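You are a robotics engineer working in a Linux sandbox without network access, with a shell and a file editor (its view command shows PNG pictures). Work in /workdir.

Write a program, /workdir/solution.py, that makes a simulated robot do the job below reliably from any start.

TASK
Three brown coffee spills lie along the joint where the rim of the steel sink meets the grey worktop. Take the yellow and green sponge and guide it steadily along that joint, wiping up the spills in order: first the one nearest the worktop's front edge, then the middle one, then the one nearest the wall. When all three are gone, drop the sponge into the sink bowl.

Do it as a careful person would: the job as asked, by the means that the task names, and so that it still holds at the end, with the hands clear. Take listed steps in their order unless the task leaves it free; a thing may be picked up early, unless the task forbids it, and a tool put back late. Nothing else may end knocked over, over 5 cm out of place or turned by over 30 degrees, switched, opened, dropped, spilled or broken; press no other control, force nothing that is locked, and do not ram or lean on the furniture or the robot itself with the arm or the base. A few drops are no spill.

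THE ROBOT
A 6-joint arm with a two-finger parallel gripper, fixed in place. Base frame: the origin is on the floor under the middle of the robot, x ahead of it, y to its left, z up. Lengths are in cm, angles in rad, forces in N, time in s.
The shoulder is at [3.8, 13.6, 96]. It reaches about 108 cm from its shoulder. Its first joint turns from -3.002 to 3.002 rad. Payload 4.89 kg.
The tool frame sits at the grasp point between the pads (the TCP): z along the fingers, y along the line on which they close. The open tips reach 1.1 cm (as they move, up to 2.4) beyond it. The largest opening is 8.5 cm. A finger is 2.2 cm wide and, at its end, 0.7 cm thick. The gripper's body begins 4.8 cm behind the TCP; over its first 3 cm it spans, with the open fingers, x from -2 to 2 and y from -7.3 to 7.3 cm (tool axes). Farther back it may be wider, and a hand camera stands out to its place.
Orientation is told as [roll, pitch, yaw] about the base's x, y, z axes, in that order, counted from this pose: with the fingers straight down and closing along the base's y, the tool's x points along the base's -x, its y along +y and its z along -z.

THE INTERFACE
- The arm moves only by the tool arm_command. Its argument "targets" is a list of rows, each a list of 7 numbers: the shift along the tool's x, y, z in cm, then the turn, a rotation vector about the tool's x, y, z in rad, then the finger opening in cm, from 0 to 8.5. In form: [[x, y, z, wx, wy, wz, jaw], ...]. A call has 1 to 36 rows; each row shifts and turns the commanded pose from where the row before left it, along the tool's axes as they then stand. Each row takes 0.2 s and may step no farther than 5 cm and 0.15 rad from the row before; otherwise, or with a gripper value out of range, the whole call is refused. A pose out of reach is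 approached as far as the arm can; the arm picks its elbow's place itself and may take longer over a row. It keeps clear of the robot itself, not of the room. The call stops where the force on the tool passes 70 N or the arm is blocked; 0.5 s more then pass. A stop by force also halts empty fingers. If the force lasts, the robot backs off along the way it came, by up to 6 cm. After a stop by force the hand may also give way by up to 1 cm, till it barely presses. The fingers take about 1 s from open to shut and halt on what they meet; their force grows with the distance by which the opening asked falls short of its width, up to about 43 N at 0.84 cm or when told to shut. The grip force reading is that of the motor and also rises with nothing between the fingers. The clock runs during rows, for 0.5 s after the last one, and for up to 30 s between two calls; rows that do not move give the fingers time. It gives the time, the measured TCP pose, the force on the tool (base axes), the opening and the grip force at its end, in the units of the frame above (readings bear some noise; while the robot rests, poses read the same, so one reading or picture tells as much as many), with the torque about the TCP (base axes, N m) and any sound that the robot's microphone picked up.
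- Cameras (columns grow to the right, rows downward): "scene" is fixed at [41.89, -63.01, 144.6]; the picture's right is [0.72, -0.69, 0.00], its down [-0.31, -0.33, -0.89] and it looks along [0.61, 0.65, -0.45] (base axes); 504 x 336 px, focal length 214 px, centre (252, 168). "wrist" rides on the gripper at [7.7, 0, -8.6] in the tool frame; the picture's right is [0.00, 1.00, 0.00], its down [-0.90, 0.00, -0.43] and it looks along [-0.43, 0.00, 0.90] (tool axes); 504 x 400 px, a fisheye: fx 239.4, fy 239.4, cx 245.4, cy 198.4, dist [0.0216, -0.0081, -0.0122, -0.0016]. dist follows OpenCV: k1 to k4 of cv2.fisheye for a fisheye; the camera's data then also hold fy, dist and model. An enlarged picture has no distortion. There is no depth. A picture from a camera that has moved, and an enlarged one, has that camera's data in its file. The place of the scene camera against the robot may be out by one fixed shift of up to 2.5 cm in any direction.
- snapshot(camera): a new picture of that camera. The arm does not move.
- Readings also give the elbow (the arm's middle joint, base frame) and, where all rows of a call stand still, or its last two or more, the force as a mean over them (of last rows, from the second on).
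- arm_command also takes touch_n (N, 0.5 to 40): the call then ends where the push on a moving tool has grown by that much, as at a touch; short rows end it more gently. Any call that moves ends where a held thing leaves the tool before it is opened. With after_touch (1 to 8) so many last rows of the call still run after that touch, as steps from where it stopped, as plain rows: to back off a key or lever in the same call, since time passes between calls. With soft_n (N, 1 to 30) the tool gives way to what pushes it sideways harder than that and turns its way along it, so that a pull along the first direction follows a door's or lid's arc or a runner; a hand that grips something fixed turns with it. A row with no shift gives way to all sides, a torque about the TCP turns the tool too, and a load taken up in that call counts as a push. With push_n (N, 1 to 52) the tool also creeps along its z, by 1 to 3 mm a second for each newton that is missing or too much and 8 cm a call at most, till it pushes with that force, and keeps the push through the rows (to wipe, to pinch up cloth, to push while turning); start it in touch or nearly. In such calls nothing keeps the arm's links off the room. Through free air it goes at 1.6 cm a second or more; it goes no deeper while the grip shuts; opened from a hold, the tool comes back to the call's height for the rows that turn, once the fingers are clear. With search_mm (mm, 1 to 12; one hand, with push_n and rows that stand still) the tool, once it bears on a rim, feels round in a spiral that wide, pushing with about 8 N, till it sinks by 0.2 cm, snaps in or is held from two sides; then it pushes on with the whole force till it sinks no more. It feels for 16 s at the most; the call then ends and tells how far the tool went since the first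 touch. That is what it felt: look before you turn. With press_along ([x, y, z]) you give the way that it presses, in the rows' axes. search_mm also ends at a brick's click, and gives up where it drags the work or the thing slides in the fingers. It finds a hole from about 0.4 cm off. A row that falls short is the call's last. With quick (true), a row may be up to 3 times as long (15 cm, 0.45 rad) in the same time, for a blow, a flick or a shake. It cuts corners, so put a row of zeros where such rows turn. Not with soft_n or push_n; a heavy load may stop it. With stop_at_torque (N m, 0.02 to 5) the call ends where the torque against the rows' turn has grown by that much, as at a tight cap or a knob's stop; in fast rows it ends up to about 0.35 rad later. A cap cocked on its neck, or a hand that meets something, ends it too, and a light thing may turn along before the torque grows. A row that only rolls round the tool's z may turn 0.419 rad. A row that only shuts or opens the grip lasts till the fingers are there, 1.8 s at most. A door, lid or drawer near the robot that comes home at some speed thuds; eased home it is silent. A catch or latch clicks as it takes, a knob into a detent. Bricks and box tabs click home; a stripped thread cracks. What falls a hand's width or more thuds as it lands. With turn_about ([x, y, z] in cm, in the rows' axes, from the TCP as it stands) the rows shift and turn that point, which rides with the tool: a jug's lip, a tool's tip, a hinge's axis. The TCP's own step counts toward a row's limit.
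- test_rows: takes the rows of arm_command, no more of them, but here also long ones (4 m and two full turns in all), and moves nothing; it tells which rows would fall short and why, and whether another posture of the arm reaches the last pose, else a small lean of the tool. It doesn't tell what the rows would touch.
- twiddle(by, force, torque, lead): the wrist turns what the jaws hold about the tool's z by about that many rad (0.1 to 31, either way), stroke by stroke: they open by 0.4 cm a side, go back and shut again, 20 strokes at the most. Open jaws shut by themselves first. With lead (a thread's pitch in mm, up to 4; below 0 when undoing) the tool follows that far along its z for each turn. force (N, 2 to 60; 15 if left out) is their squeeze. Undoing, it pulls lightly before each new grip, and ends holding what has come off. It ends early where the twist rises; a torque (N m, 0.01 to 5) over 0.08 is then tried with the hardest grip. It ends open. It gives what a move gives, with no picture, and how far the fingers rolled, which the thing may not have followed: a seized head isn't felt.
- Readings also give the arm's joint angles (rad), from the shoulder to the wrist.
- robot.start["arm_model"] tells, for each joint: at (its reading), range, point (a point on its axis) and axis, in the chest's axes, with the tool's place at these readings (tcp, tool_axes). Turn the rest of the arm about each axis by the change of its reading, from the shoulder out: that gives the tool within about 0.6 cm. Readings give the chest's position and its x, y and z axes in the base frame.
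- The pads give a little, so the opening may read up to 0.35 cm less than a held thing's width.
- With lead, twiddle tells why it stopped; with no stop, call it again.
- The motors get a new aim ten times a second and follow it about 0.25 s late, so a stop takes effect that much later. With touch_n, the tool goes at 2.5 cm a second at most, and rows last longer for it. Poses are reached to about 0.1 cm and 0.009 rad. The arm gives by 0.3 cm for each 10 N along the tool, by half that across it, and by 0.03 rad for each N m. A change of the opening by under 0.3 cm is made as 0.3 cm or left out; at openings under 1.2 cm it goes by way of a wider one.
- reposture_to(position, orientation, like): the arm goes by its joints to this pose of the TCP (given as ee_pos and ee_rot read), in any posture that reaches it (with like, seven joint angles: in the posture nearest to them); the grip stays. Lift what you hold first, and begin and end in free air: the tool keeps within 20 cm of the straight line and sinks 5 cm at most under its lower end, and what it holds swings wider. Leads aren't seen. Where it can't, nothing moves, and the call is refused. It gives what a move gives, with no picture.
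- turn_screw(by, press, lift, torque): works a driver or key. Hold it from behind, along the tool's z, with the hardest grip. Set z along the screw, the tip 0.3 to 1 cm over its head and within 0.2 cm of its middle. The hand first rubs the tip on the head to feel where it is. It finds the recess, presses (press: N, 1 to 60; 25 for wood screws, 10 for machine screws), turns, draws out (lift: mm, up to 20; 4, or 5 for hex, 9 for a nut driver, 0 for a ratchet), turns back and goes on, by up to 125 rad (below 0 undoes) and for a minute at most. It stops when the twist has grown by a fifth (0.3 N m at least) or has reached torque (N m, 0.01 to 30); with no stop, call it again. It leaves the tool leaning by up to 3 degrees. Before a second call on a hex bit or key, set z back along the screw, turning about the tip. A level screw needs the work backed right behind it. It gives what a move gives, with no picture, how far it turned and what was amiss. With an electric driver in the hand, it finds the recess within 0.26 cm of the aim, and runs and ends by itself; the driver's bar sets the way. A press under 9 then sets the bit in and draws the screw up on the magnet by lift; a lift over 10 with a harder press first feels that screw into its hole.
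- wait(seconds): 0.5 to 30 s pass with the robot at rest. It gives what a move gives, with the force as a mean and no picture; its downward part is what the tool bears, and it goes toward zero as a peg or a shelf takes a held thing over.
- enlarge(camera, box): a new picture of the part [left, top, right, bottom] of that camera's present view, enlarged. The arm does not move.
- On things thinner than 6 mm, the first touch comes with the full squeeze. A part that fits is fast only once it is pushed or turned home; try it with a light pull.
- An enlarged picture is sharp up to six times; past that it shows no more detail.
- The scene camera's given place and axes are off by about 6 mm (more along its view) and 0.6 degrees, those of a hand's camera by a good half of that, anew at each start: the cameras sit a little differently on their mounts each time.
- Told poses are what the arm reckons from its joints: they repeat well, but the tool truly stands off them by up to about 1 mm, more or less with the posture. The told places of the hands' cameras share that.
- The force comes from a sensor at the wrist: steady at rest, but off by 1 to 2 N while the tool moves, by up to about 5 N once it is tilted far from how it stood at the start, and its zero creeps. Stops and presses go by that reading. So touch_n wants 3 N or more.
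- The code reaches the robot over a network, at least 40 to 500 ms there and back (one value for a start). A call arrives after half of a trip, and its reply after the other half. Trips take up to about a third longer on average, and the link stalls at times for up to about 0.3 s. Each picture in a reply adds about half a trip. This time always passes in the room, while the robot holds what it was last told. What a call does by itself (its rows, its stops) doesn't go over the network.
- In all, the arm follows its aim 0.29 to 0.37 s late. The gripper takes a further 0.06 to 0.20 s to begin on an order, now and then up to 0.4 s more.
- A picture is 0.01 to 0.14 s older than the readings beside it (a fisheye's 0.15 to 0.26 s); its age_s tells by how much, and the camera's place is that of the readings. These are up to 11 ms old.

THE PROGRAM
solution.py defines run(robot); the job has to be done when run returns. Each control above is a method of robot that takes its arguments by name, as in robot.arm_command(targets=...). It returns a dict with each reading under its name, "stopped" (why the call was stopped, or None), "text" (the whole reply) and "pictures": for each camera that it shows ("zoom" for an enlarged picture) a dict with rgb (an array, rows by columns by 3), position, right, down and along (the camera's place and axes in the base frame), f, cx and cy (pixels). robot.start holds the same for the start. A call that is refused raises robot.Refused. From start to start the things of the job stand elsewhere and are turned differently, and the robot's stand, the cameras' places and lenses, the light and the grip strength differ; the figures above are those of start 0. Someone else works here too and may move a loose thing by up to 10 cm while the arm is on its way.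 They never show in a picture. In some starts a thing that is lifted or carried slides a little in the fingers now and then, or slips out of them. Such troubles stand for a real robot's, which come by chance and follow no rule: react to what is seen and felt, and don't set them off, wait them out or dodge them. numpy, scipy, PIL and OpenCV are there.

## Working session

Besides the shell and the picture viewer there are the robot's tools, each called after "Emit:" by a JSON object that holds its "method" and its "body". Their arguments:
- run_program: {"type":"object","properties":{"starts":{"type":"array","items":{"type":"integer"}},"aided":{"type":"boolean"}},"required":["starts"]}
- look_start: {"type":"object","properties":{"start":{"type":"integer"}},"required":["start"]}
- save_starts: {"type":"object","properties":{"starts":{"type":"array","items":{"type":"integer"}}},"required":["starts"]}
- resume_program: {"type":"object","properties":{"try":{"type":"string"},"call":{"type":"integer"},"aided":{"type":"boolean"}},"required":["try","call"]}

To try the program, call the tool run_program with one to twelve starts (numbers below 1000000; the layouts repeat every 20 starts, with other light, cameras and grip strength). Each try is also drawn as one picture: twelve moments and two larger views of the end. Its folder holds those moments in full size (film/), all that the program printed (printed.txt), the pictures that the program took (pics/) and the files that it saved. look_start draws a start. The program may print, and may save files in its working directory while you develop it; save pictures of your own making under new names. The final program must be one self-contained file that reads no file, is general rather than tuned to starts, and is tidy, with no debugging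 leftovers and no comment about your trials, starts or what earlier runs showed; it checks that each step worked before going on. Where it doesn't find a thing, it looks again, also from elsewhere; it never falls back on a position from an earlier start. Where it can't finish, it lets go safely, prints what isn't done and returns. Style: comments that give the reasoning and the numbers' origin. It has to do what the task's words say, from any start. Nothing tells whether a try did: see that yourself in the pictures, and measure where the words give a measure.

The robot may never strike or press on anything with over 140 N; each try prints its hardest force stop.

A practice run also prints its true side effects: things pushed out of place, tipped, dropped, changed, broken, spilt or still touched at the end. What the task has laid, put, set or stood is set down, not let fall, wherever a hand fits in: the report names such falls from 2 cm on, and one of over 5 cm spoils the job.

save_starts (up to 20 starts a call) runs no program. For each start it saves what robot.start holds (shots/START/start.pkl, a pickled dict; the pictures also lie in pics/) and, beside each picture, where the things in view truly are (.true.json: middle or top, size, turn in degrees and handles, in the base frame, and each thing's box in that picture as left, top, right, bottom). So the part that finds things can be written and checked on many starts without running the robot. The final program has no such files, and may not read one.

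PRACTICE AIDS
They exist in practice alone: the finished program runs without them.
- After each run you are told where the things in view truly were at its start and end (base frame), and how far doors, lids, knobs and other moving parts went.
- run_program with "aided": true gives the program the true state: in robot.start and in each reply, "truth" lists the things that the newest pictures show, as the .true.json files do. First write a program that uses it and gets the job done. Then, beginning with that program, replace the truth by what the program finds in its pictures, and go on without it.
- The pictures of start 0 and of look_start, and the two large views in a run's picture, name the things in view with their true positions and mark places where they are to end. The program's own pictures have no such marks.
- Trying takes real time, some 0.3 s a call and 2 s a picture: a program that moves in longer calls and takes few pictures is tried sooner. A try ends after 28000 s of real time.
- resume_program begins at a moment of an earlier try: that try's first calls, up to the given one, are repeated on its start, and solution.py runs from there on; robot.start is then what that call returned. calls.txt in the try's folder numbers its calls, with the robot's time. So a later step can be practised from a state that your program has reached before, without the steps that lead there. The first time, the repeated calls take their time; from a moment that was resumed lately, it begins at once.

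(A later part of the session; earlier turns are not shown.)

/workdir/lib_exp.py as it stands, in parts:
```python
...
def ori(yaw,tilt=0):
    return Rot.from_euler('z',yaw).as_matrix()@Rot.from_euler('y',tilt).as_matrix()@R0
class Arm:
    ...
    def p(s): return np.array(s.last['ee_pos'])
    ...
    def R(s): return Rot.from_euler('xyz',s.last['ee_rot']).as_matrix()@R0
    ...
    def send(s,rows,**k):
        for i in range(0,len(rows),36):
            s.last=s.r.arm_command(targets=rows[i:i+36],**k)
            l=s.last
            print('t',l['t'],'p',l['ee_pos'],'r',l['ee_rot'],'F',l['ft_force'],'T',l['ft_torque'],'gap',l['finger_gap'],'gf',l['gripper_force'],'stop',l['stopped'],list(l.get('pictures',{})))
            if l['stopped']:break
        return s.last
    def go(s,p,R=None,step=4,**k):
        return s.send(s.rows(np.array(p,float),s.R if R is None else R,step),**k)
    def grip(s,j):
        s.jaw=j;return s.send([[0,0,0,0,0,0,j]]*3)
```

```bash
cd /workdir/runs/002_start0; ls . pics; python - <<'E'
import re
for l in open('printed.txt'):
    if l.startswith('[{') or "[{'name'" in l:
        m=re.search(r"\{'name': 'sponge'.*?\}",l); print('   ',m.group(0) if m else 'no sponge', set(re.findall(r"'name': '([^']*)'",l))-{'sponge','sink bowl','tap spout','tap lever','plug','washing-up liquid','dish rack','dish brush'})
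    else: print(l.rstrip()[:250])
E
```

```text
.:
calls.txt
film
film.png
pics
printed.txt
solution.py

pics:
000_scene.json
000_scene.png
000_wrist.json
000_wrist.png
003_wrist.json
003_wrist.png
006_wrist.json
006_wrist.png
009_wrist.json
009_wrist.png
012_wrist.json
012_wrist.png
019_wrist.json
019_wrist.png
022_wrist.json
022_wrist.png
023_zoom.json
023_zoom.png
025_wrist.json
025_wrist.png
029_wrist.json
029_wrist.png
032_wrist.json
032_wrist.png
033_zoom.json
033_zoom.png
036_wrist.json
036_wrist.png
037_zoom.json
037_zoom.png
040_wrist.json
040_wrist.png
041_zoom.json
041_zoom.png
044_wrist.json
044_wrist.png
045_zoom.json
045_zoom.png
048_wrist.json
048_wrist.png
051_wrist.json
051_wrist.png
054_wrist.json
054_wrist.png
058_wrist.json
058_wrist.png
    {'name': 'sponge', 'centre': [50.1, -15.3, 92.6], 'corners': [[54.3, -11.9, 91.3], [48.5, -10.2, 92.7], [46.0, -18.8, 93.9], [51.8, -20.5, 91.3]], 'top_z': 94.2} set()
t 1.1 p [34.21, 18.06, 122.0] r [-0.002, 0.0, 0.0] F [-0.9, 0.4, -0.9] T [-0.05, -0.13, 0.0] gap 8.52 gf 0.1 stop None []
t 4.6 p [64.83, -15.17, 122.03] r [0.002, 0.004, -0.785] F [-0.5, 0.9, -1.3] T [-0.14, -0.07, 0.0] gap 8.52 gf 0.1 stop None []
t: 4.6
ee_pos: [64.83, -15.17, 122.03]
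ee_rot: [0.002, 0.004, -0.785]
ft_force: [-0.5, 0.9, -1.3]
ft_torque: [-0.14, -0.07, 0.0]
finger_gap: 8.52
gripper_force: 0.1
joint angles: [-0.475, 0.269, 0.0, 1.063, 1.328, 1.569, 0.311]
elbow: [16.29, -4.5, 137.0]
joints allow a turn about the tool's z of: [2.618, -3.316]
chest position: [0.03, 0.01, 95.99]
chest axes: [[1.0, -0.0001, 0.0], [0.0001, 1.0, 0.0], [0.0, 0.0, 1.0]]
    {'name': 'sponge', 'centre': [50.1, -15.3, 92.6], 'corners': [[54.3, -11.9, 91.3], [48.5, -10.2, 92.7], [46.0, -18.8, 93.9], [51.8, -20.5, 91.3]], 'top_z': 94.2} set()
t 7.3 p [72.9, -20.11, 122.05] r [0.004, 0.208, -0.783] F [0.0, 0.6, -0.5] T [-0.07, 0.01, 0.02] gap 8.52 gf 0.0 stop None []
t 10.9 p [49.96, -15.24, 104.0] r [-0.002, -0.003, -1.861] F [-0.2, 0.2, -0.2] T [-0.02, -0.03, 0.01] gap 8.52 gf 0.1 stop None []
t 16.7 p [50.11, -15.3, 94.08] r [-0.002, 0.003, -1.848] F [-0.2, 0.2, -0.5] T [-0.03, -0.03, 0.0] gap 8.52 gf 0.0 stop None []
t 19.3 p [50.11, -15.31, 94.1] r [0.0, 0.003, -1.848] F [-0.1, 0.3, -0.5] T [-0.05, -0.01, 0.01] gap 6.53 gf 0.0 stop None []
t 21.2 p [50.12, -15.3, 94.14] r [0.0, 0.003, -1.848] F [0.0, 0.5, 0.9] T [-0.08, 0.0, 0.01] gap 6.08 gf 2.4 stop None []
t 23.3 p [50.1, -15.32, 94.2] r [0.0, 0.003, -1.848] F [-0.2, 0.3, 1.8] T [-0.05, -0.01, -0.01] gap 5.6 gf 4.5 stop None []
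t 25.1 p [50.1, -15.33, 94.24] r [0.0, 0.003, -1.848] F [-0.1, 0.4, 3.1] T [-0.05, 0.01, 0.0] gap 5.04 gf 6.5 stop None []
t 27.0 p [50.13, -15.33, 94.3] r [0.0, 0.003, -1.848] F [-0.5, 0.3, 3.1] T [-0.02, -0.04, 0.0] gap 4.6 gf 7.3 stop None []
    {'name': 'sponge', 'centre': [50.2, -15.4, 92.6], 'corners': [[54.3, -12.0, 91.3], [48.4, -10.3, 91.3], [46.0, -18.8, 91.3], [51.9, -20.4, 91.3]], 'top_z': 94.2} set()
t 29.1 p [50.05, -15.28, 97.79] r [0.0, 0.003, -1.848] F [-0.5, 0.5, -1.0] T [-0.08, -0.08, 0.0] gap 4.56 gf 5.9 stop None []
    {'name': 'sponge', 'centre': [50.1, -15.3, 95.6], 'corners': [[54.3, -12.0, 94.4], [48.3, -10.3, 94.4], [45.9, -18.7, 94.4], [51.9, -20.4, 94.4]], 'top_z': 97.4} set()
t 33.3 p [54.13, -1.77, 97.99] r [-0.005, -0.004, -0.787] F [-0.4, -0.4, -1.1] T [0.06, -0.07, -0.01] gap 4.56 gf 6.0 stop None []
    {'name': 'sponge', 'centre': [54.2, -1.8, 95.8], 'corners': [[59.5, -2.7, 94.6], [53.4, 3.4, 94.5], [49.0, -1.0, 94.5], [55.1, -7.1, 94.6]], 'top_z': 97.6} set()
t 37.0 p [54.15, -1.8, 94.68] r [-0.004, -0.003, -0.789] F [0.4, 0.3, 0.5] T [-0.04, 0.05, 0.01] gap 4.6 gf 5.9 stop stopped in row 11: the force on the tool changed by as much as was asked; the commanded pose now lies on the row's line, as far along
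t: 37.0
ee_pos: [54.15, -1.8, 94.68]
ee_rot: [-0.004, -0.003, -0.789]
ft_force: [0.4, 0.3, 0.5]
ft_torque: [-0.04, 0.05, 0.01]
finger_gap: 4.6
gripper_force: 5.9
joint angles: [-0.318, 0.054, 0.0, 2.039, 2.094, 1.576, 0.473]
elbow: [8.39, -0.11, 138.4]
joints allow a turn about the tool's z of: [2.443, -3.491]
chest position: [0.03, 0.01, 95.99]
chest axes: [[1.0, 0.0, 0.0], [0.0, 1.0, 0.0], [0.0, 0.0, 1.0]]
stopped in row 11: the force on the tool changed by as much as was asked; the commanded pose now lies on the row's line, as far along as the tool got
t 39.7 p [54.19, -1.83, 94.18] r [-0.004, -0.005, -0.789] F [-0.6, 0.6, 5.5] T [-0.1, -0.03, 0.01] gap 4.64 gf 7.5 stop None []
t: 39.7
ee_pos: [54.19, -1.83, 94.18]
ee_rot: [-0.004, -0.005, -0.789]
ft_force: [-0.6, 0.6, 5.5]
mean force: [-0.27, 0.29, 4.34]
ft_torque: [-0.1, -0.03, 0.01]
finger_gap: 4.64
gripper_force: 7.5
joint angles: [-0.316, 0.061, 0.0, 2.047, 2.11, 1.576, 0.473]
elbow: [8.69, -0.1, 138.4]
joints allow a turn about the tool's z of: [2.443, -3.491]
chest position: [0.02, 0.01, 95.99]
chest axes: [[1.0, 0.0, 0.0001], [0.0, 1.0, 0.0], [-0.0001, 0.0, 1.0]]
    {'name': 'sponge', 'centre': [54.2, -1.8, 92.6], 'corners': [[59.5, -2.8, 91.3], [53.3, 3.4, 91.3], [49.0, -0.9, 91.3], [55.2, -7.1, 91.3]], 'top_z': 94.2} set()
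t 44.3 p [60.4, -8.07, 93.81] r [-0.002, 0.0, -0.789] F [-4.2, 4.4, 8.2] T [0.01, 0.01, 0.0] gap 4.64 gf 7.9 stop None []
    {'name': 'sponge', 'centre': [60.3, -7.9, 92.6], 'corners': [[65.5, -8.8, 93.7], [59.2, -2.6, 91.5], [55.0, -6.8, 91.5], [61.2, -13.1, 93.7]], 'top_z': 94.5} set()
t 49.7 p [66.72, -14.45, 93.8] r [-0.002, 0.0, -0.789] F [-3.8, 4.4, 8.2] T [0.02, 0.05, 0.02] gap 4.64 gf 7.8 stop None []
    {'name': 'sponge', 'centre': [66.6, -14.2, 92.6], 'corners': [[71.8, -15.1, 93.7], [65.5, -8.9, 91.5], [61.3, -13.2, 91.5], [67.5, -19.5, 93.7]], 'top_z': 94.5} set()
t 55.1 p [73.08, -20.78, 93.81] r [-0.002, -0.002, -0.789] F [-4.5, 4.3, 7.9] T [0.01, -0.02, 0.0] gap 4.64 gf 8.3 stop None []
    {'name': 'sponge', 'centre': [72.9, -20.6, 92.6], 'corners': [[78.2, -21.5, 93.7], [71.9, -15.3, 91.5], [67.6, -19.5, 91.5], [73.8, -25.8, 93.7]], 'top_z': 94.5} set()
t 60.5 p [79.48, -27.16, 93.84] r [-0.004, -0.002, -0.789] F [-5.2, 3.7, 8.4] T [0.04, -0.05, -0.01] gap 4.64 gf 8.3 stop None []
    {'name': 'sponge', 'centre': [79.3, -27.0, 92.6], 'corners': [[84.5, -27.9, 93.7], [78.2, -21.7, 91.5], [74.0, -25.9, 91.5], [80.2, -32.2, 93.7]], 'top_z': 94.5} set()
t 63.3 p [79.5, -27.34, 99.42] r [-0.004, -0.003, -0.789] F [-0.2, 0.1, -1.8] T [-0.04, -0.02, 0.0] gap 4.56 gf 5.6 stop None []
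t 65.5 p [68.33, -15.79, 106.01] r [-0.004, -0.005, -0.789] F [-0.3, 0.2, -0.3] T [0.0, -0.04, 0.0] gap 4.56 gf 5.8 stop None []
    {'name': 'sponge', 'centre': [68.4, -15.8, 103.8], 'corners': [[73.6, -16.7, 102.4], [67.5, -10.5, 102.7], [63.1, -14.9, 102.7], [69.2, -21.1, 102.4]], 'top_z': 105.6} set()
t 68.5 p [85.37, -0.18, 101.06] r [-0.005, -0.003, -0.789] F [-0.4, 0.0, -0.7] T [-0.01, -0.08, 0.0] gap 4.56 gf 5.6 stop None []
    {'name': 'sponge', 'centre': [85.4, -0.2, 98.9], 'corners': [[90.6, -1.0, 97.5], [84.5, 5.1, 97.8], [80.1, 0.7, 97.8], [86.2, -5.5, 97.5]], 'top_z': 100.7} set()
t 77.4 p [85.2, -0.13, 82.95] r [-0.004, -0.003, -0.789] F [0.2, -0.1, -0.1] T [0.02, 0.04, 0.02] gap 4.56 gf 5.8 stop None []
    {'name': 'sponge', 'centre': [85.2, -0.1, 80.8], 'corners': [[90.4, -1.0, 79.4], [84.3, 5.2, 79.6], [79.9, 0.8, 79.7], [86.0, -5.4, 79.4]], 'top_z': 82.6} set()
t 80.3 p [85.19, -0.13, 82.96] r [-0.004, -0.003, -0.789] F [0.1, 0.0, 0.0] T [0.0, 0.03, 0.02] gap 8.52 gf 0.0 stop None []
t: 80.3
ee_pos: [85.19, -0.13, 82.96]
ee_rot: [-0.004, -0.003, -0.789]
ft_force: [0.1, 0.0, 0.0]
mean force: [0.17, -0.01, -0.02]
ft_torque: [0.0, 0.03, 0.02]
finger_gap: 8.52
gripper_force: 0.0
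joint angles: [-0.171, 0.867, 0.0, 1.134, 2.002, 1.576, 0.62]
elbow: [38.1, -4.82, 123.49]
joints allow a turn about the tool's z of: [2.443, -3.665]
chest position: [0.03, 0.01, 95.99]
chest axes: [[1.0, 0.0, 0.0], [0.0, 1.0, 0.0], [0.0, 0.0, 1.0]]
t 82.5 p [85.39, -0.32, 106.0] r [-0.002, -0.005, -0.789] F [0.2, 0.5, -0.6] T [-0.07, 0.04, 0.0] gap 8.52 gf 0.0 stop None []
    {'name': 'sponge', 'centre': [83.8, 0.9, 75.6], 'corners': [[89.1, 0.0, 76.9], [82.6, 6.2, 74.3], [78.5, 1.9, 74.3], [84.9, -4.3, 75.7]], 'top_z': 77.2} set()
```

View /workdir/runs/002_start0/film.png

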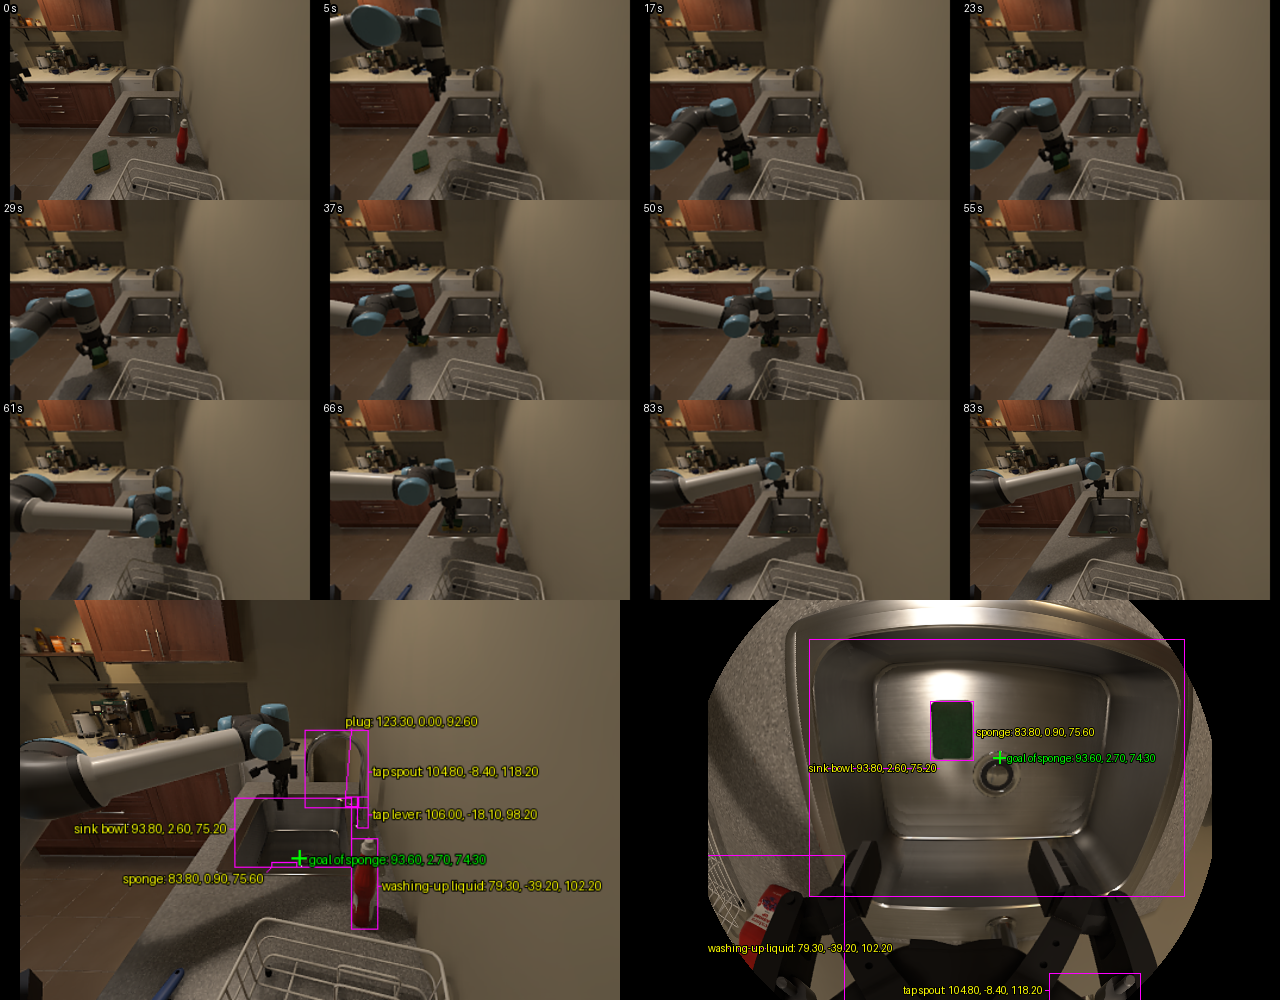

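```bash
cd /workdir; cat > mont.py <<'E'
import sys,glob,os
from PIL import Image,ImageDraw
def mont(files,out,cols=4,w=504,h=400):
    M=Image.new('RGB',(w*cols,h*((len(files)+cols-1)//cols)))
    for i,f in enumerate(files):
        im=Image.open(f).convert('RGB');im.thumbnail((w,h));ImageDraw.Draw(im).text((3,3),f.replace('runs/','').replace('/pics',''),fill=(255,255,0))
        M.paste(im,((i%cols)*w,(i//cols)*h))
    M.save(out)
if __name__=='__main__': mont(sys.argv[2:],sys.argv[1])
E
python mont.py pics/a.png $(ls runs/002_start0/pics/*.png | tail -n +3)
```

```text
(no output)
```

View /workdir/pics/a.png

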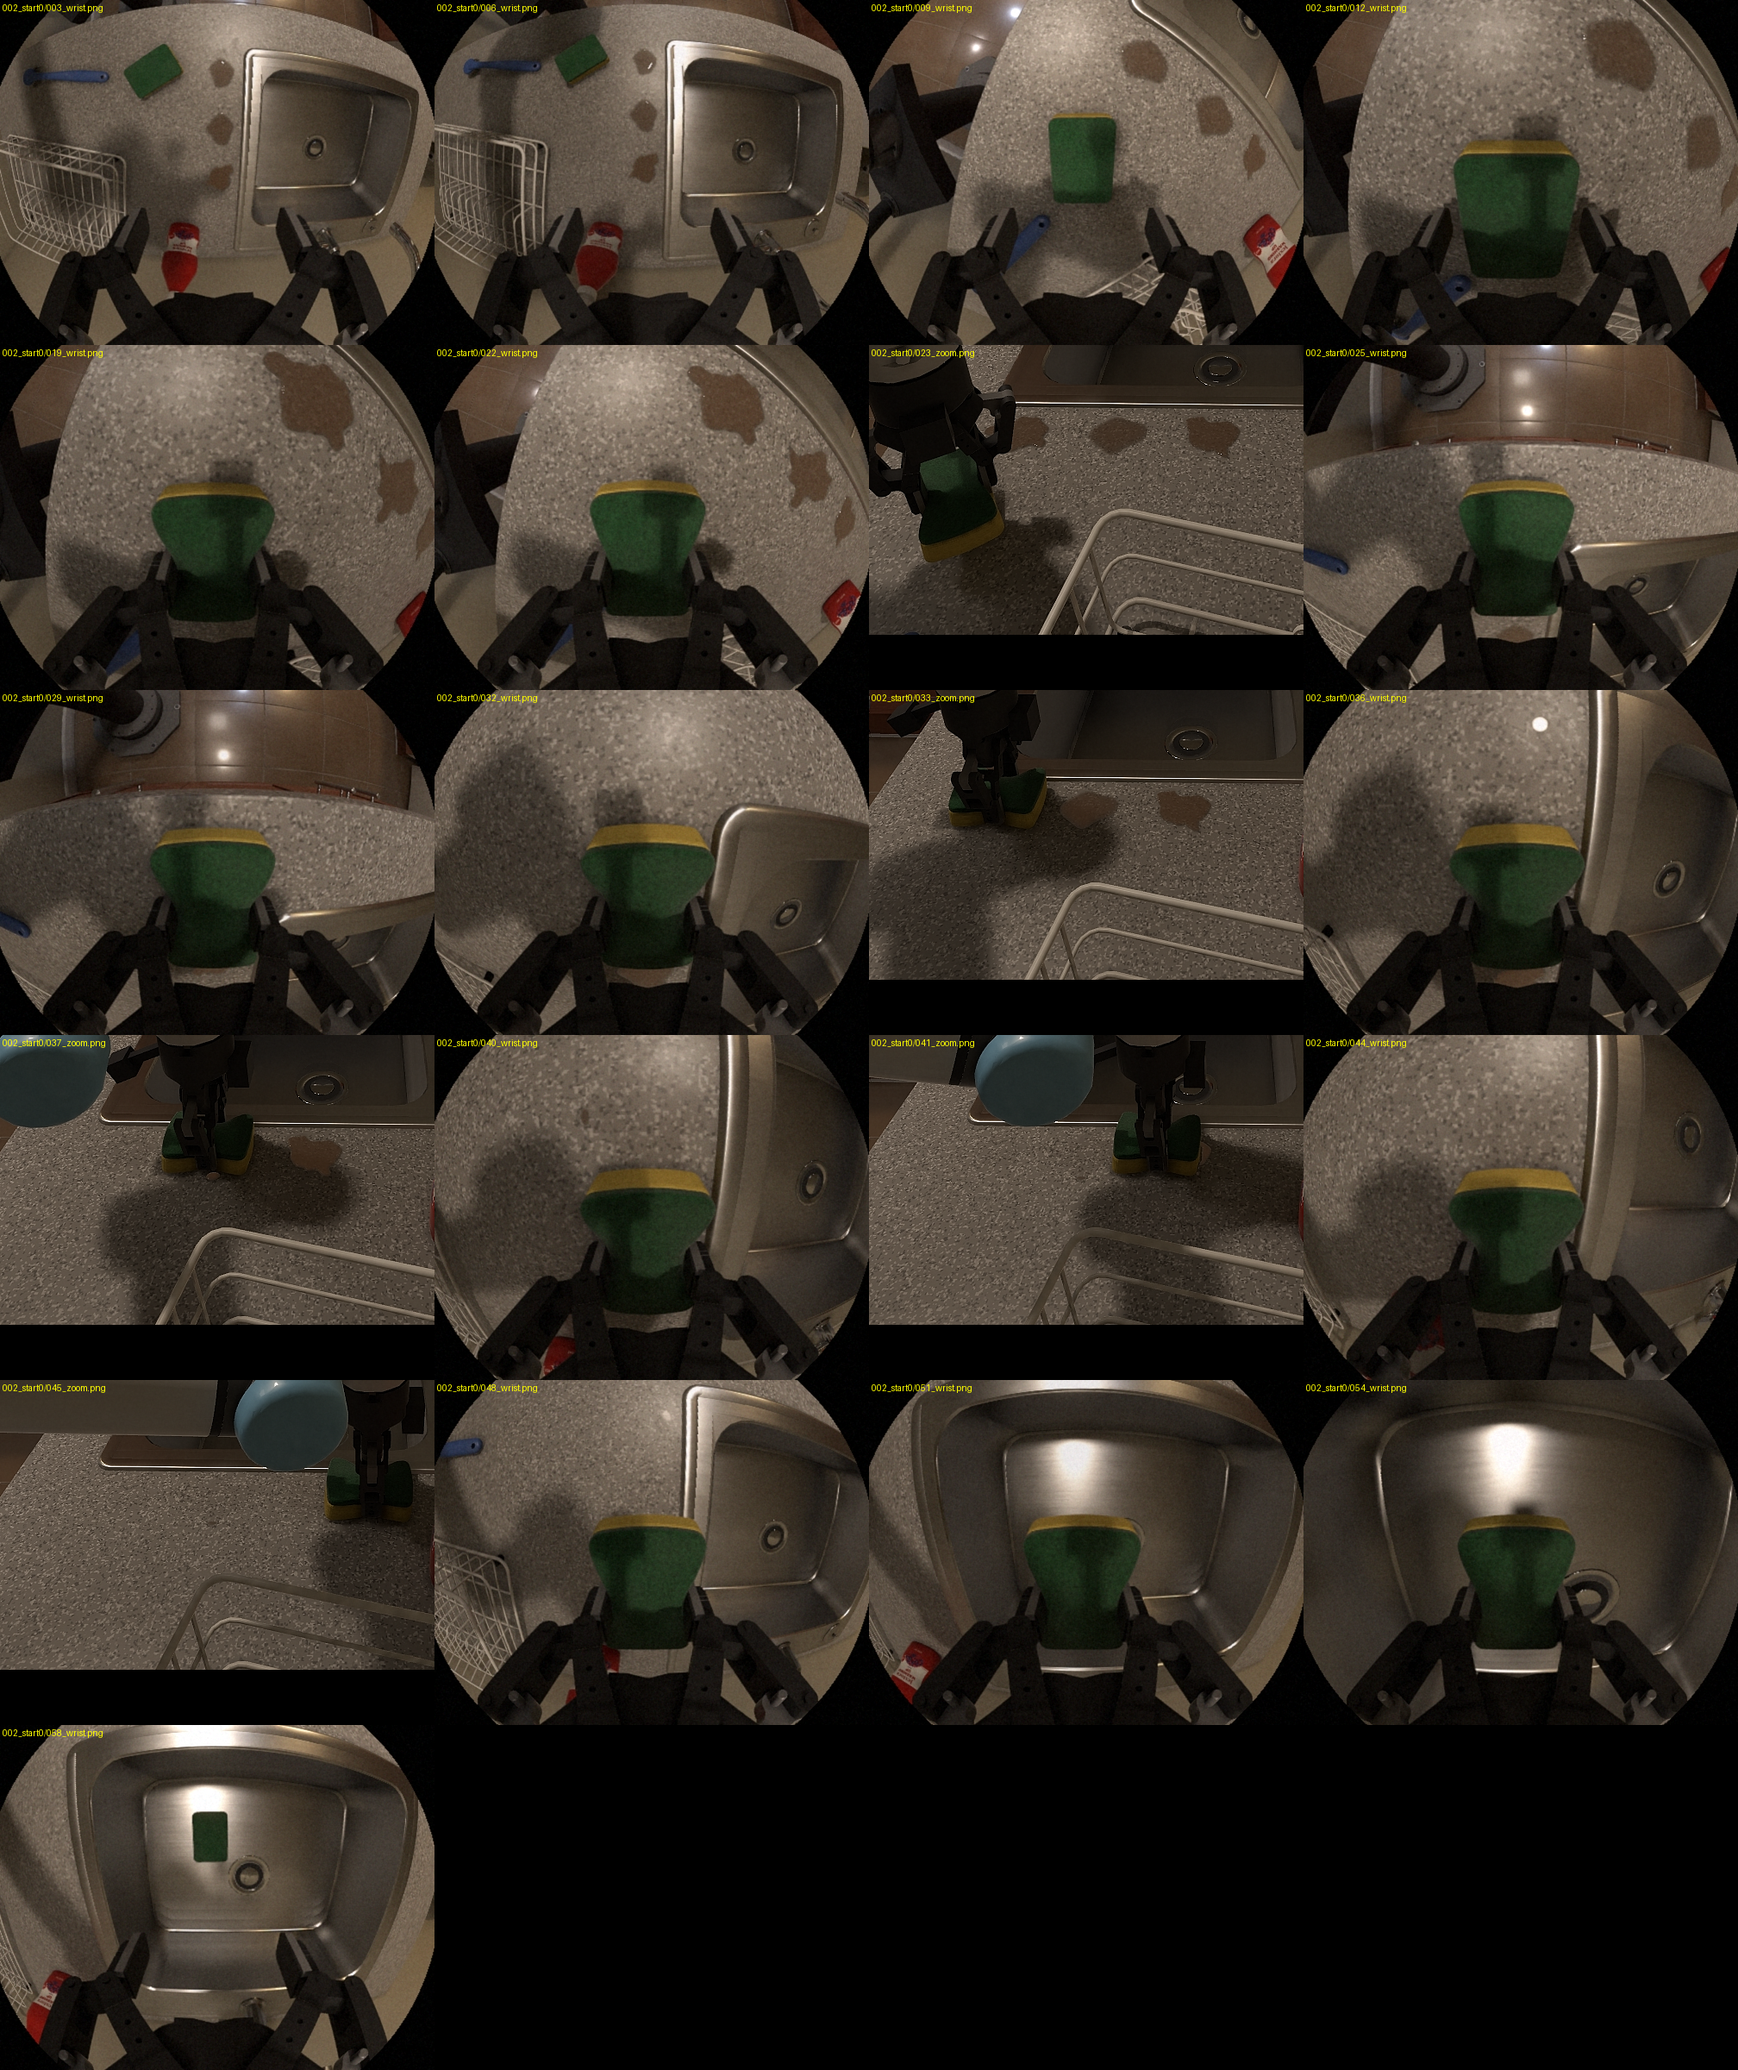

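```bash
cd /workdir; cat lib_exp.py > solution.py; cat >> solution.py <<'E'
def th(l,n):
    return [x for x in l['truth'] if x['name']==n][0]
def run(robot):
    a=Arm(robot)
    c=np.array(th(robot.start,'sink bowl')['centre']);c[2]=91
    mode={68:0,63:1,58:2}[int(round(c@U))]
    W=lambda u,v,z:c+u*U+v*V+z*Z
    def snap():
        r=robot.snapshot(camera='wrist');print('   ',[x for x in r['truth'] if x['name']=='sponge']);return r
    a.go([*a.p[:2],122])
    a.go(W(-33,-8,31),ori(-np.pi/4))
    r=snap()
    sp=th(r,'sponge')
    for v in (-11,0,11):
        a.go(W(-31.2,v,12),ori(-np.pi/4));snap()
    k=np.array(sp['corners']);e=[k[1]-k[0],k[2]-k[1]];e.sort(key=lambda a:-np.hypot(*a[:2]))
    yaw=np.arctan2(e[0][1],e[0][0]);yaw=(yaw+np.pi/4+np.pi/2)%np.pi-np.pi/2-np.pi/4
    s=np.array(sp['centre'])
    a.go([*s[:2],104],ori(yaw))
    a.go([*s[:2],94.3],ori(yaw),step=2,touch_n=6)
    a.grip(4.8)
    a.go([*s[:2],98],step=2)
    wy=-np.pi/4-np.radians([90,45,25][mode])
    u0=[-31.6,-32,-31.7][mode]
    a.go(W(u0,-25,7),ori(wy))
    a.go(W(u0,-25,2),step=.4,touch_n=3)
    a.send([[0,0,0,0,0,0,a.jaw]]*8,push_n=8)
    snap()
    for i in range(4):
        d=a.R.T@V*.6
        a.send([[d[0],d[1],0,0,0,0,a.jaw]]*15,push_n=8)
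        snap()
    a.go(a.p+6*Z)
    a.go(W(-31.2,5,12))
    for v in (12,2,-9):
        a.go(W(-31.2,v,12),ori(-np.pi/4));snap()
        robot.enlarge(camera='wrist',box=[165,20,325,150])
    a.go(W(-10,-7,10))
    a.go(W(-10,-7,-8),step=2,touch_n=6)
    a.grip(8.5)
    a.go(W(-10,-7,15))
    a.go(W(-25,-8,25))
    a.go(W(-33,-8,31),ori(-np.pi/4));snap()
    for v in (-11,0,11):
        a.go(W(-31.2,v,12),ori(-np.pi/4));snap()
E
```

```text
(no output)
```

Emit:
{"method": "run_program", "body": {"starts": [1,5,7], "aided": true}}

```text
start 1: the program ran to its end; ended at 90 s after 49 calls; force stops 0; side effects: none; picture: runs/003_start1/film.png
truly, at the start (base frame, cm): sponge middle [52.0, -12.8, 92.6]; sink bowl middle [93.8, 2.6, 75.2], turned -135.0 degrees; washing-up liquid middle [79.3, -39.2, 102.2], turned -147.0 degrees; dish brush middle [32.6, -29.3, 93.0], turned -147.0 degrees; dish rack middle [48.2, -56.2, 97.3], turned -147.0 degrees
truly, at the end (base frame, cm): sponge middle [82.1, 1.5, 75.6]; sink bowl middle [93.8, 2.6, 75.2], turned -135.0 degrees; washing-up liquid middle [79.3, -39.2, 102.2], turned -147.0 degrees; tap lever middle [106.1, -18.1, 98.2], turned to 0.0 degrees (shut 0.0, open 40.0); tap spout middle [104.8, -8.4, 118.2], turned to 0.0 degrees (shut 0.0, open 60.0); dish rack middle [48.2, -56.2, 97.3], turned -147.0 degrees
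truly, parts that move: tap spout turns from 0 (shut) to 60 (open) degrees: 0 at the start, 0 to 0 on the way, 0 at the end; tap lever turns from 0 (shut) to 40 (open) degrees: 0 at the start, 0 to 0 on the way, 0 at the end
e': [80.2, -28.0, 101.0], 'corners': [[85.5, -28.9, 99.8], [79.4, -22.7, 99.8], [75.0, -27.0, 99.6], [81.1, -33.2, 99.6]], 'top_z': 102.7}]
t 60.0 p [73.09, -20.83, 103.0] r [0.002, -0.004, -0.778] F [0.0, 0.1, 0.3] T [0.0, -0.01, 0.02] gap 4.89 gf 4.2 stop None []
    [{'name': 'sponge', 'centre': [73.1, -20.9, 100.8], 'corners': [[78.4, -21.8, 99.6], [72.2, -15.6, 99.7], [67.9, -20.0, 99.4], [74.1, -26.2, 99.5]], 'top_z': 102.6}]
t 62.6 p [65.38, -13.17, 102.94] r [0.002, 0.001, -0.789] F [0.5, -0.3, -0.1] T [0.06, 0.07, 0.0] gap 4.89 gf 4.6 stop None []
    [{'name': 'sponge', 'centre': [65.4, -13.2, 100.8], 'corners': [[70.7, -14.1, 99.6], [64.6, -7.9, 99.7], [60.2, -12.2, 99.5], [66.3, -18.5, 99.4]], 'top_z': 102.6}]
t 66.0 p [81.78, 0.54, 100.99] r [-0.005, -0.002, -0.789] F [0.3, -0.4, -0.2] T [0.07, 0.03, -0.01] gap 4.89 gf 5.2 stop None []
t 74.3 p [81.77, 0.54, 82.95] r [-0.002, -0.002, -0.789] F [0.4, 0.2, 0.0] T [-0.01, 0.05, 0.01] gap 4.89 gf 4.8 stop None []
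t 76.5 p [81.77, 0.54, 82.94] r [-0.002, -0.002, -0.789] F [0.8, 0.1, 0.4] T [0.0, 0.09, 0.01] gap 8.53 gf 0.1 stop None []
t 78.8 p [81.84, 0.42, 106.02] r [-0.002, -0.002, -0.789] F [-0.4, 0.2, -0.9] T [-0.02, -0.08, -0.01] gap 8.53 gf 0.0 stop None []
t 80.8 p [70.47, -9.46, 115.97] r [0.0, -0.002, -0.789] F [0.8, 0.1, -0.2] T [0.0, 0.1, -0.02] gap 8.53 gf 0.1 stop None []
t 82.4 p [64.88, -15.08, 122.01] r [0.0, -0.002, -0.789] F [0.7, 0.2, -0.4] T [-0.02, 0.09, 0.0] gap 8.53 gf 0.0 stop None []
    [{'name': 'sponge', 'centre': [82.1, 1.5, 75.6], 'corners': [[87.4, 0.4, 76.9], [81.2, 6.8, 74.3], [76.9, 2.7, 75.7], [83.1, -3.8, 76.9]], 'top_z': 77.2}]
t 84.9 p [63.82, -11.63, 103.1] r [-0.005, 0.007, -0.78] F [0.7, 0.1, 0.1] T [0.0, 0.07, 0.0] gap 8.53 gf 0.1 stop None []
    [{'name': 'sponge', 'centre': [82.1, 1.5, 75.6], 'corners': [[87.4, 0.4, 76.9], [81.2, 6.8, 74.3], [76.9, 2.7, 75.7], [83.1, -3.8, 76.9]], 'top_z': 77.2}]
t 87.2 p [71.78, -19.5, 102.93] r [0.002, 0.0, -0.786] F [-0.2, 0.0, 0.1] T [0.0, -0.06, 0.0] gap 8.53 gf 0.1 stop None []
    [{'name': 'sponge', 'centre': [82.1, 1.5, 75.6], 'corners': [[87.4, 0.4, 76.9], [81.2, 6.8, 74.3], [76.9, 2.7, 75.7], [83.1, -3.8, 76.9]], 'top_z': 77.2}]
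t 89.3 p [79.48, -27.2, 102.94] r [0.002, 0.0, -0.786] F [-0.1, 0.1, 0.1] T [-0.02, -0.03, 0.01] gap 8.53 gf 0.1 stop None []
    [{'name': 'sponge', 'centre': [82.1, 1.5, 75.6], 'corners': [[87.4, 0.4, 76.9], [81.2, 6.8, 74.3], [76.9, 2.7, 75.7], [83.1, -3.8, 76.9]], 'top_z': 77.2}]

start 5: the program ran to its end; ended at 79 s after 49 calls; force stops 0; side effects: none; picture: runs/003_start5/film.png
truly, at the start (base frame, cm): sponge middle [52.5, -20.8, 92.6]; sink bowl middle [93.8, -4.4, 75.2], turned -135.0 degrees; dish brush middle [32.6, -36.4, 93.0], turned -147.0 degrees; washing-up liquid middle [79.3, -46.3, 102.2], turned -147.0 degrees; dish rack middle [48.2, -63.3, 97.3], turned -147.0 degrees
truly, at the end (base frame, cm): sponge middle [80.6, -7.2, 75.6]; sink bowl middle [93.8, -4.4, 75.2], turned -135.0 degrees; washing-up liquid middle [79.3, -46.3, 102.2], turned -147.0 degrees; tap lever middle [106.1, -25.2, 98.2], turned to 0.0 degrees (shut 0.0, open 40.0); tap spout middle [104.8, -15.4, 118.2], turned to 0.0 degrees (shut 0.0, open 60.0); dish rack middle [48.2, -63.3, 97.3], turned -147.0 degrees
truly, parts that move: tap spout turns from 0 (shut) to 60 (open) degrees: 0 at the start, 0 to 0 on the way, 0 at the end; tap lever turns from 0 (shut) to 40 (open) degrees: 0 at the start, 0 to 0 on the way, 0 at the end
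.4, -35.6, 99.6], [79.2, -29.5, 99.7], [74.9, -34.0, 99.5], [81.3, -40.1, 101.9]], 'top_z': 102.5}]
t 51.2 p [73.13, -27.92, 102.97] r [-0.003, -0.002, -0.788] F [0.2, 0.0, -0.5] T [0.01, 0.04, -0.01] gap 4.93 gf 4.8 stop None []
    [{'name': 'sponge', 'centre': [73.1, -27.9, 100.8], 'corners': [[78.4, -28.6, 99.6], [72.1, -22.5, 99.7], [67.8, -27.0, 99.5], [74.2, -33.1, 101.9]], 'top_z': 102.6}]
t 54.1 p [65.39, -20.13, 103.13] r [0.004, 0.002, -0.778] F [0.0, -0.5, -1.1] T [0.07, -0.01, -0.01] gap 4.93 gf 5.0 stop None []
    [{'name': 'sponge', 'centre': [65.3, -20.1, 101.0], 'corners': [[70.6, -20.7, 99.8], [64.3, -14.7, 99.9], [60.0, -19.2, 99.7], [66.5, -25.4, 102.0]], 'top_z': 102.7}]
t 56.7 p [81.79, -6.59, 100.99] r [0.001, 0.002, -0.779] F [-0.5, 0.0, -1.0] T [-0.01, -0.09, 0.0] gap 4.93 gf 4.3 stop None []
t 65.7 p [81.79, -6.52, 82.93] r [0.004, 0.002, -0.778] F [0.1, -0.2, -0.1] T [0.03, 0.02, 0.0] gap 4.93 gf 4.2 stop None []
t 67.7 p [81.86, -6.47, 82.93] r [0.004, 0.002, -0.778] F [0.2, -0.5, -0.3] T [0.07, 0.04, 0.0] gap 8.51 gf 0.0 stop None []
t 69.7 p [81.8, -6.56, 106.07] r [0.004, 0.0, -0.778] F [-0.1, 0.3, -0.7] T [-0.04, 0.0, -0.01] gap 8.51 gf 0.1 stop None []
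t 71.6 p [70.31, -16.42, 115.95] r [0.005, 0.002, -0.778] F [0.0, 0.3, -0.9] T [-0.03, 0.02, -0.01] gap 8.51 gf 0.0 stop None []
t 73.0 p [64.87, -22.01, 122.05] r [0.005, 0.002, -0.787] F [0.3, 0.4, -0.7] T [-0.07, 0.06, -0.02] gap 8.51 gf 0.0 stop None []
    [{'name': 'sponge', 'centre': [80.6, -7.2, 75.6], 'corners': [[85.9, -7.8, 75.7], [79.1, -2.1, 74.3], [75.2, -6.7, 75.7], [82.1, -12.4, 74.3]], 'top_z': 77.2}]
t 75.2 p [63.92, -18.82, 102.99] r [-0.007, -0.002, -0.787] F [-0.1, -0.1, 0.0] T [0.01, -0.01, 0.0] gap 8.51 gf 0.0 stop None []
    [{'name': 'sponge', 'centre': [80.6, -7.2, 75.6], 'corners': [[85.9, -7.8, 75.7], [79.1, -2.1, 74.3], [75.2, -6.7, 75.7], [82.1, -12.4, 74.3]], 'top_z': 77.2}]
t 76.9 p [71.73, -26.43, 102.95] r [0.0, 0.001, -0.787] F [0.0, 0.1, -0.5] T [-0.03, 0.0, -0.01] gap 8.51 gf 0.1 stop None []
    [{'name': 'sponge', 'centre': [80.6, -7.2, 75.6], 'corners': [[85.9, -7.8, 75.7], [79.1, -2.1, 74.3], [75.2, -6.7, 75.7], [82.1, -12.4, 74.3]], 'top_z': 77.2}]
t 78.6 p [79.53, -34.27, 103.04] r [0.0, 0.001, -0.787] F [-0.1, 0.5, -0.9] T [-0.09, 0.0, 0.0] gap 8.51 gf 0.1 stop None []
    [{'name': 'sponge', 'centre': [80.6, -7.2, 75.6], 'corners': [[85.9, -7.8, 75.7], [79.1, -2.1, 74.3], [75.2, -6.7, 75.7], [82.1, -12.4, 74.3]], 'top_z': 77.2}]

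start 7: the program ran to its end; ended at 86 s after 49 calls; force stops 0; side effects: none; picture: runs/003_start7/film.png
truly, at the start (base frame, cm): sponge middle [44.6, -20.1, 92.6]; sink bowl middle [86.7, -4.4, 75.2], turned -135.0 degrees; dish brush middle [25.6, -36.4, 93.0], turned -147.0 degrees; dish rack middle [41.1, -63.3, 97.3], turned -147.0 degrees
truly, at the end (base frame, cm): sponge middle [74.3, -6.3, 75.6]; sink bowl middle [86.7, -4.4, 75.2], turned -135.0 degrees; washing-up liquid middle [72.2, -46.3, 102.2], turned -147.0 degrees; tap lever middle [99.0, -25.2, 98.2], turned to 0.0 degrees (shut 0.0, open 40.0); tap spout middle [97.7, -15.4, 118.2], turned to 0.0 degrees (shut 0.0, open 60.0); dish rack middle [41.1, -63.3, 97.3], turned -147.0 degrees
truly, parts that move: tap spout turns from 0 (shut) to 60 (open) degrees: 0 at the start, 0 to 0 on the way, 0 at the end; tap lever turns from 0 (shut) to 40 (open) degrees: 0 at the start, 0 to 0 on the way, 0 at the end; right sink unit sink cupboard door turns from 0 (shut) to 94 (open) degrees: 0 at the start, 0 to 0 on the way, 0 at the end
7, 99.6], [72.3, -29.6, 99.6], [68.0, -34.1, 99.5], [74.4, -40.2, 102.0]], 'top_z': 102.5}]
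t 56.2 p [66.01, -27.93, 102.97] r [0.003, -0.007, -0.779] F [-0.1, -0.2, -0.6] T [0.04, -0.02, 0.0] gap 4.93 gf 4.7 stop None []
    [{'name': 'sponge', 'centre': [66.1, -27.9, 100.7], 'corners': [[71.4, -28.7, 99.5], [65.1, -22.6, 99.5], [60.9, -27.2, 99.4], [67.2, -33.2, 99.4]], 'top_z': 102.5}]
t 58.9 p [58.27, -20.03, 102.96] r [-0.004, 0.0, -0.787] F [0.0, 0.4, -0.5] T [-0.05, 0.0, 0.01] gap 4.93 gf 4.3 stop None []
    [{'name': 'sponge', 'centre': [58.4, -20.0, 100.8], 'corners': [[63.7, -20.8, 99.5], [57.4, -14.7, 99.5], [53.1, -19.2, 99.5], [59.4, -25.3, 99.4]], 'top_z': 102.5}]
t 62.1 p [74.8, -6.5, 101.09] r [-0.005, 0.001, -0.787] F [-0.2, 0.6, -0.2] T [-0.1, -0.05, -0.01] gap 4.93 gf 4.9 stop None []
t 70.4 p [74.67, -6.54, 82.98] r [-0.004, 0.001, -0.787] F [-0.2, 0.5, 0.1] T [-0.07, -0.04, 0.02] gap 4.93 gf 4.3 stop None []
t 72.6 p [74.67, -6.54, 82.98] r [-0.004, 0.001, -0.787] F [-0.2, 0.4, 0.4] T [-0.07, -0.04, 0.01] gap 8.51 gf 0.0 stop None []
t 74.8 p [74.64, -6.55, 105.96] r [-0.004, 0.001, -0.787] F [0.0, 0.2, -0.3] T [-0.02, -0.01, -0.01] gap 8.51 gf 0.0 stop None []
t 76.9 p [63.42, -16.39, 116.07] r [-0.002, 0.001, -0.787] F [0.3, 0.6, -0.4] T [-0.09, 0.04, -0.01] gap 8.51 gf 0.1 stop None []
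t 78.5 p [57.65, -22.06, 121.98] r [-0.002, 0.001, -0.787] F [0.1, 0.5, -0.2] T [-0.08, 0.01, 0.0] gap 8.51 gf 0.0 stop None []
    [{'name': 'sponge', 'centre': [74.3, -6.3, 75.6], 'corners': [[79.5, -7.3, 76.9], [73.2, -1.0, 74.3], [69.0, -5.2, 75.7], [75.3, -11.6, 76.9]], 'top_z': 77.2}]
t 81.0 p [56.91, -18.63, 102.98] r [-0.003, 0.004, -0.787] F [0.2, 0.2, -0.7] T [-0.02, 0.03, 0.02] gap 8.51 gf 0.0 stop None []
    [{'name': 'sponge', 'centre': [74.3, -6.3, 75.6], 'corners': [[79.5, -7.3, 76.9], [73.2, -1.0, 74.3], [69.0, -5.2, 75.7], [75.3, -11.6, 76.9]], 'top_z': 77.2}]
t 83.2 p [64.66, -26.47, 103.0] r [0.001, 0.0, -0.785] F [-0.2, 0.3, -0.3] T [-0.08, -0.05, 0.0] gap 8.51 gf 0.0 stop None []
    [{'name': 'sponge', 'centre': [74.3, -6.3, 75.6], 'corners': [[79.5, -7.3, 76.9], [73.2, -1.0, 74.3], [69.0, -5.2, 75.7], [75.3, -11.6, 76.9]], 'top_z': 77.2}]
t 85.3 p [72.44, -34.2, 103.07] r [0.001, -0.001, -0.785] F [-0.4, 0.2, -0.2] T [-0.07, -0.06, 0.0] gap 8.51 gf 0.0 stop None []
    [{'name': 'sponge', 'centre': [74.3, -6.3, 75.6], 'corners': [[79.5, -7.3, 76.9], [73.2, -1.0, 74.3], [69.0, -5.2, 75.7], [75.3, -11.6, 76.9]], 'top_z': 77.2}]
```

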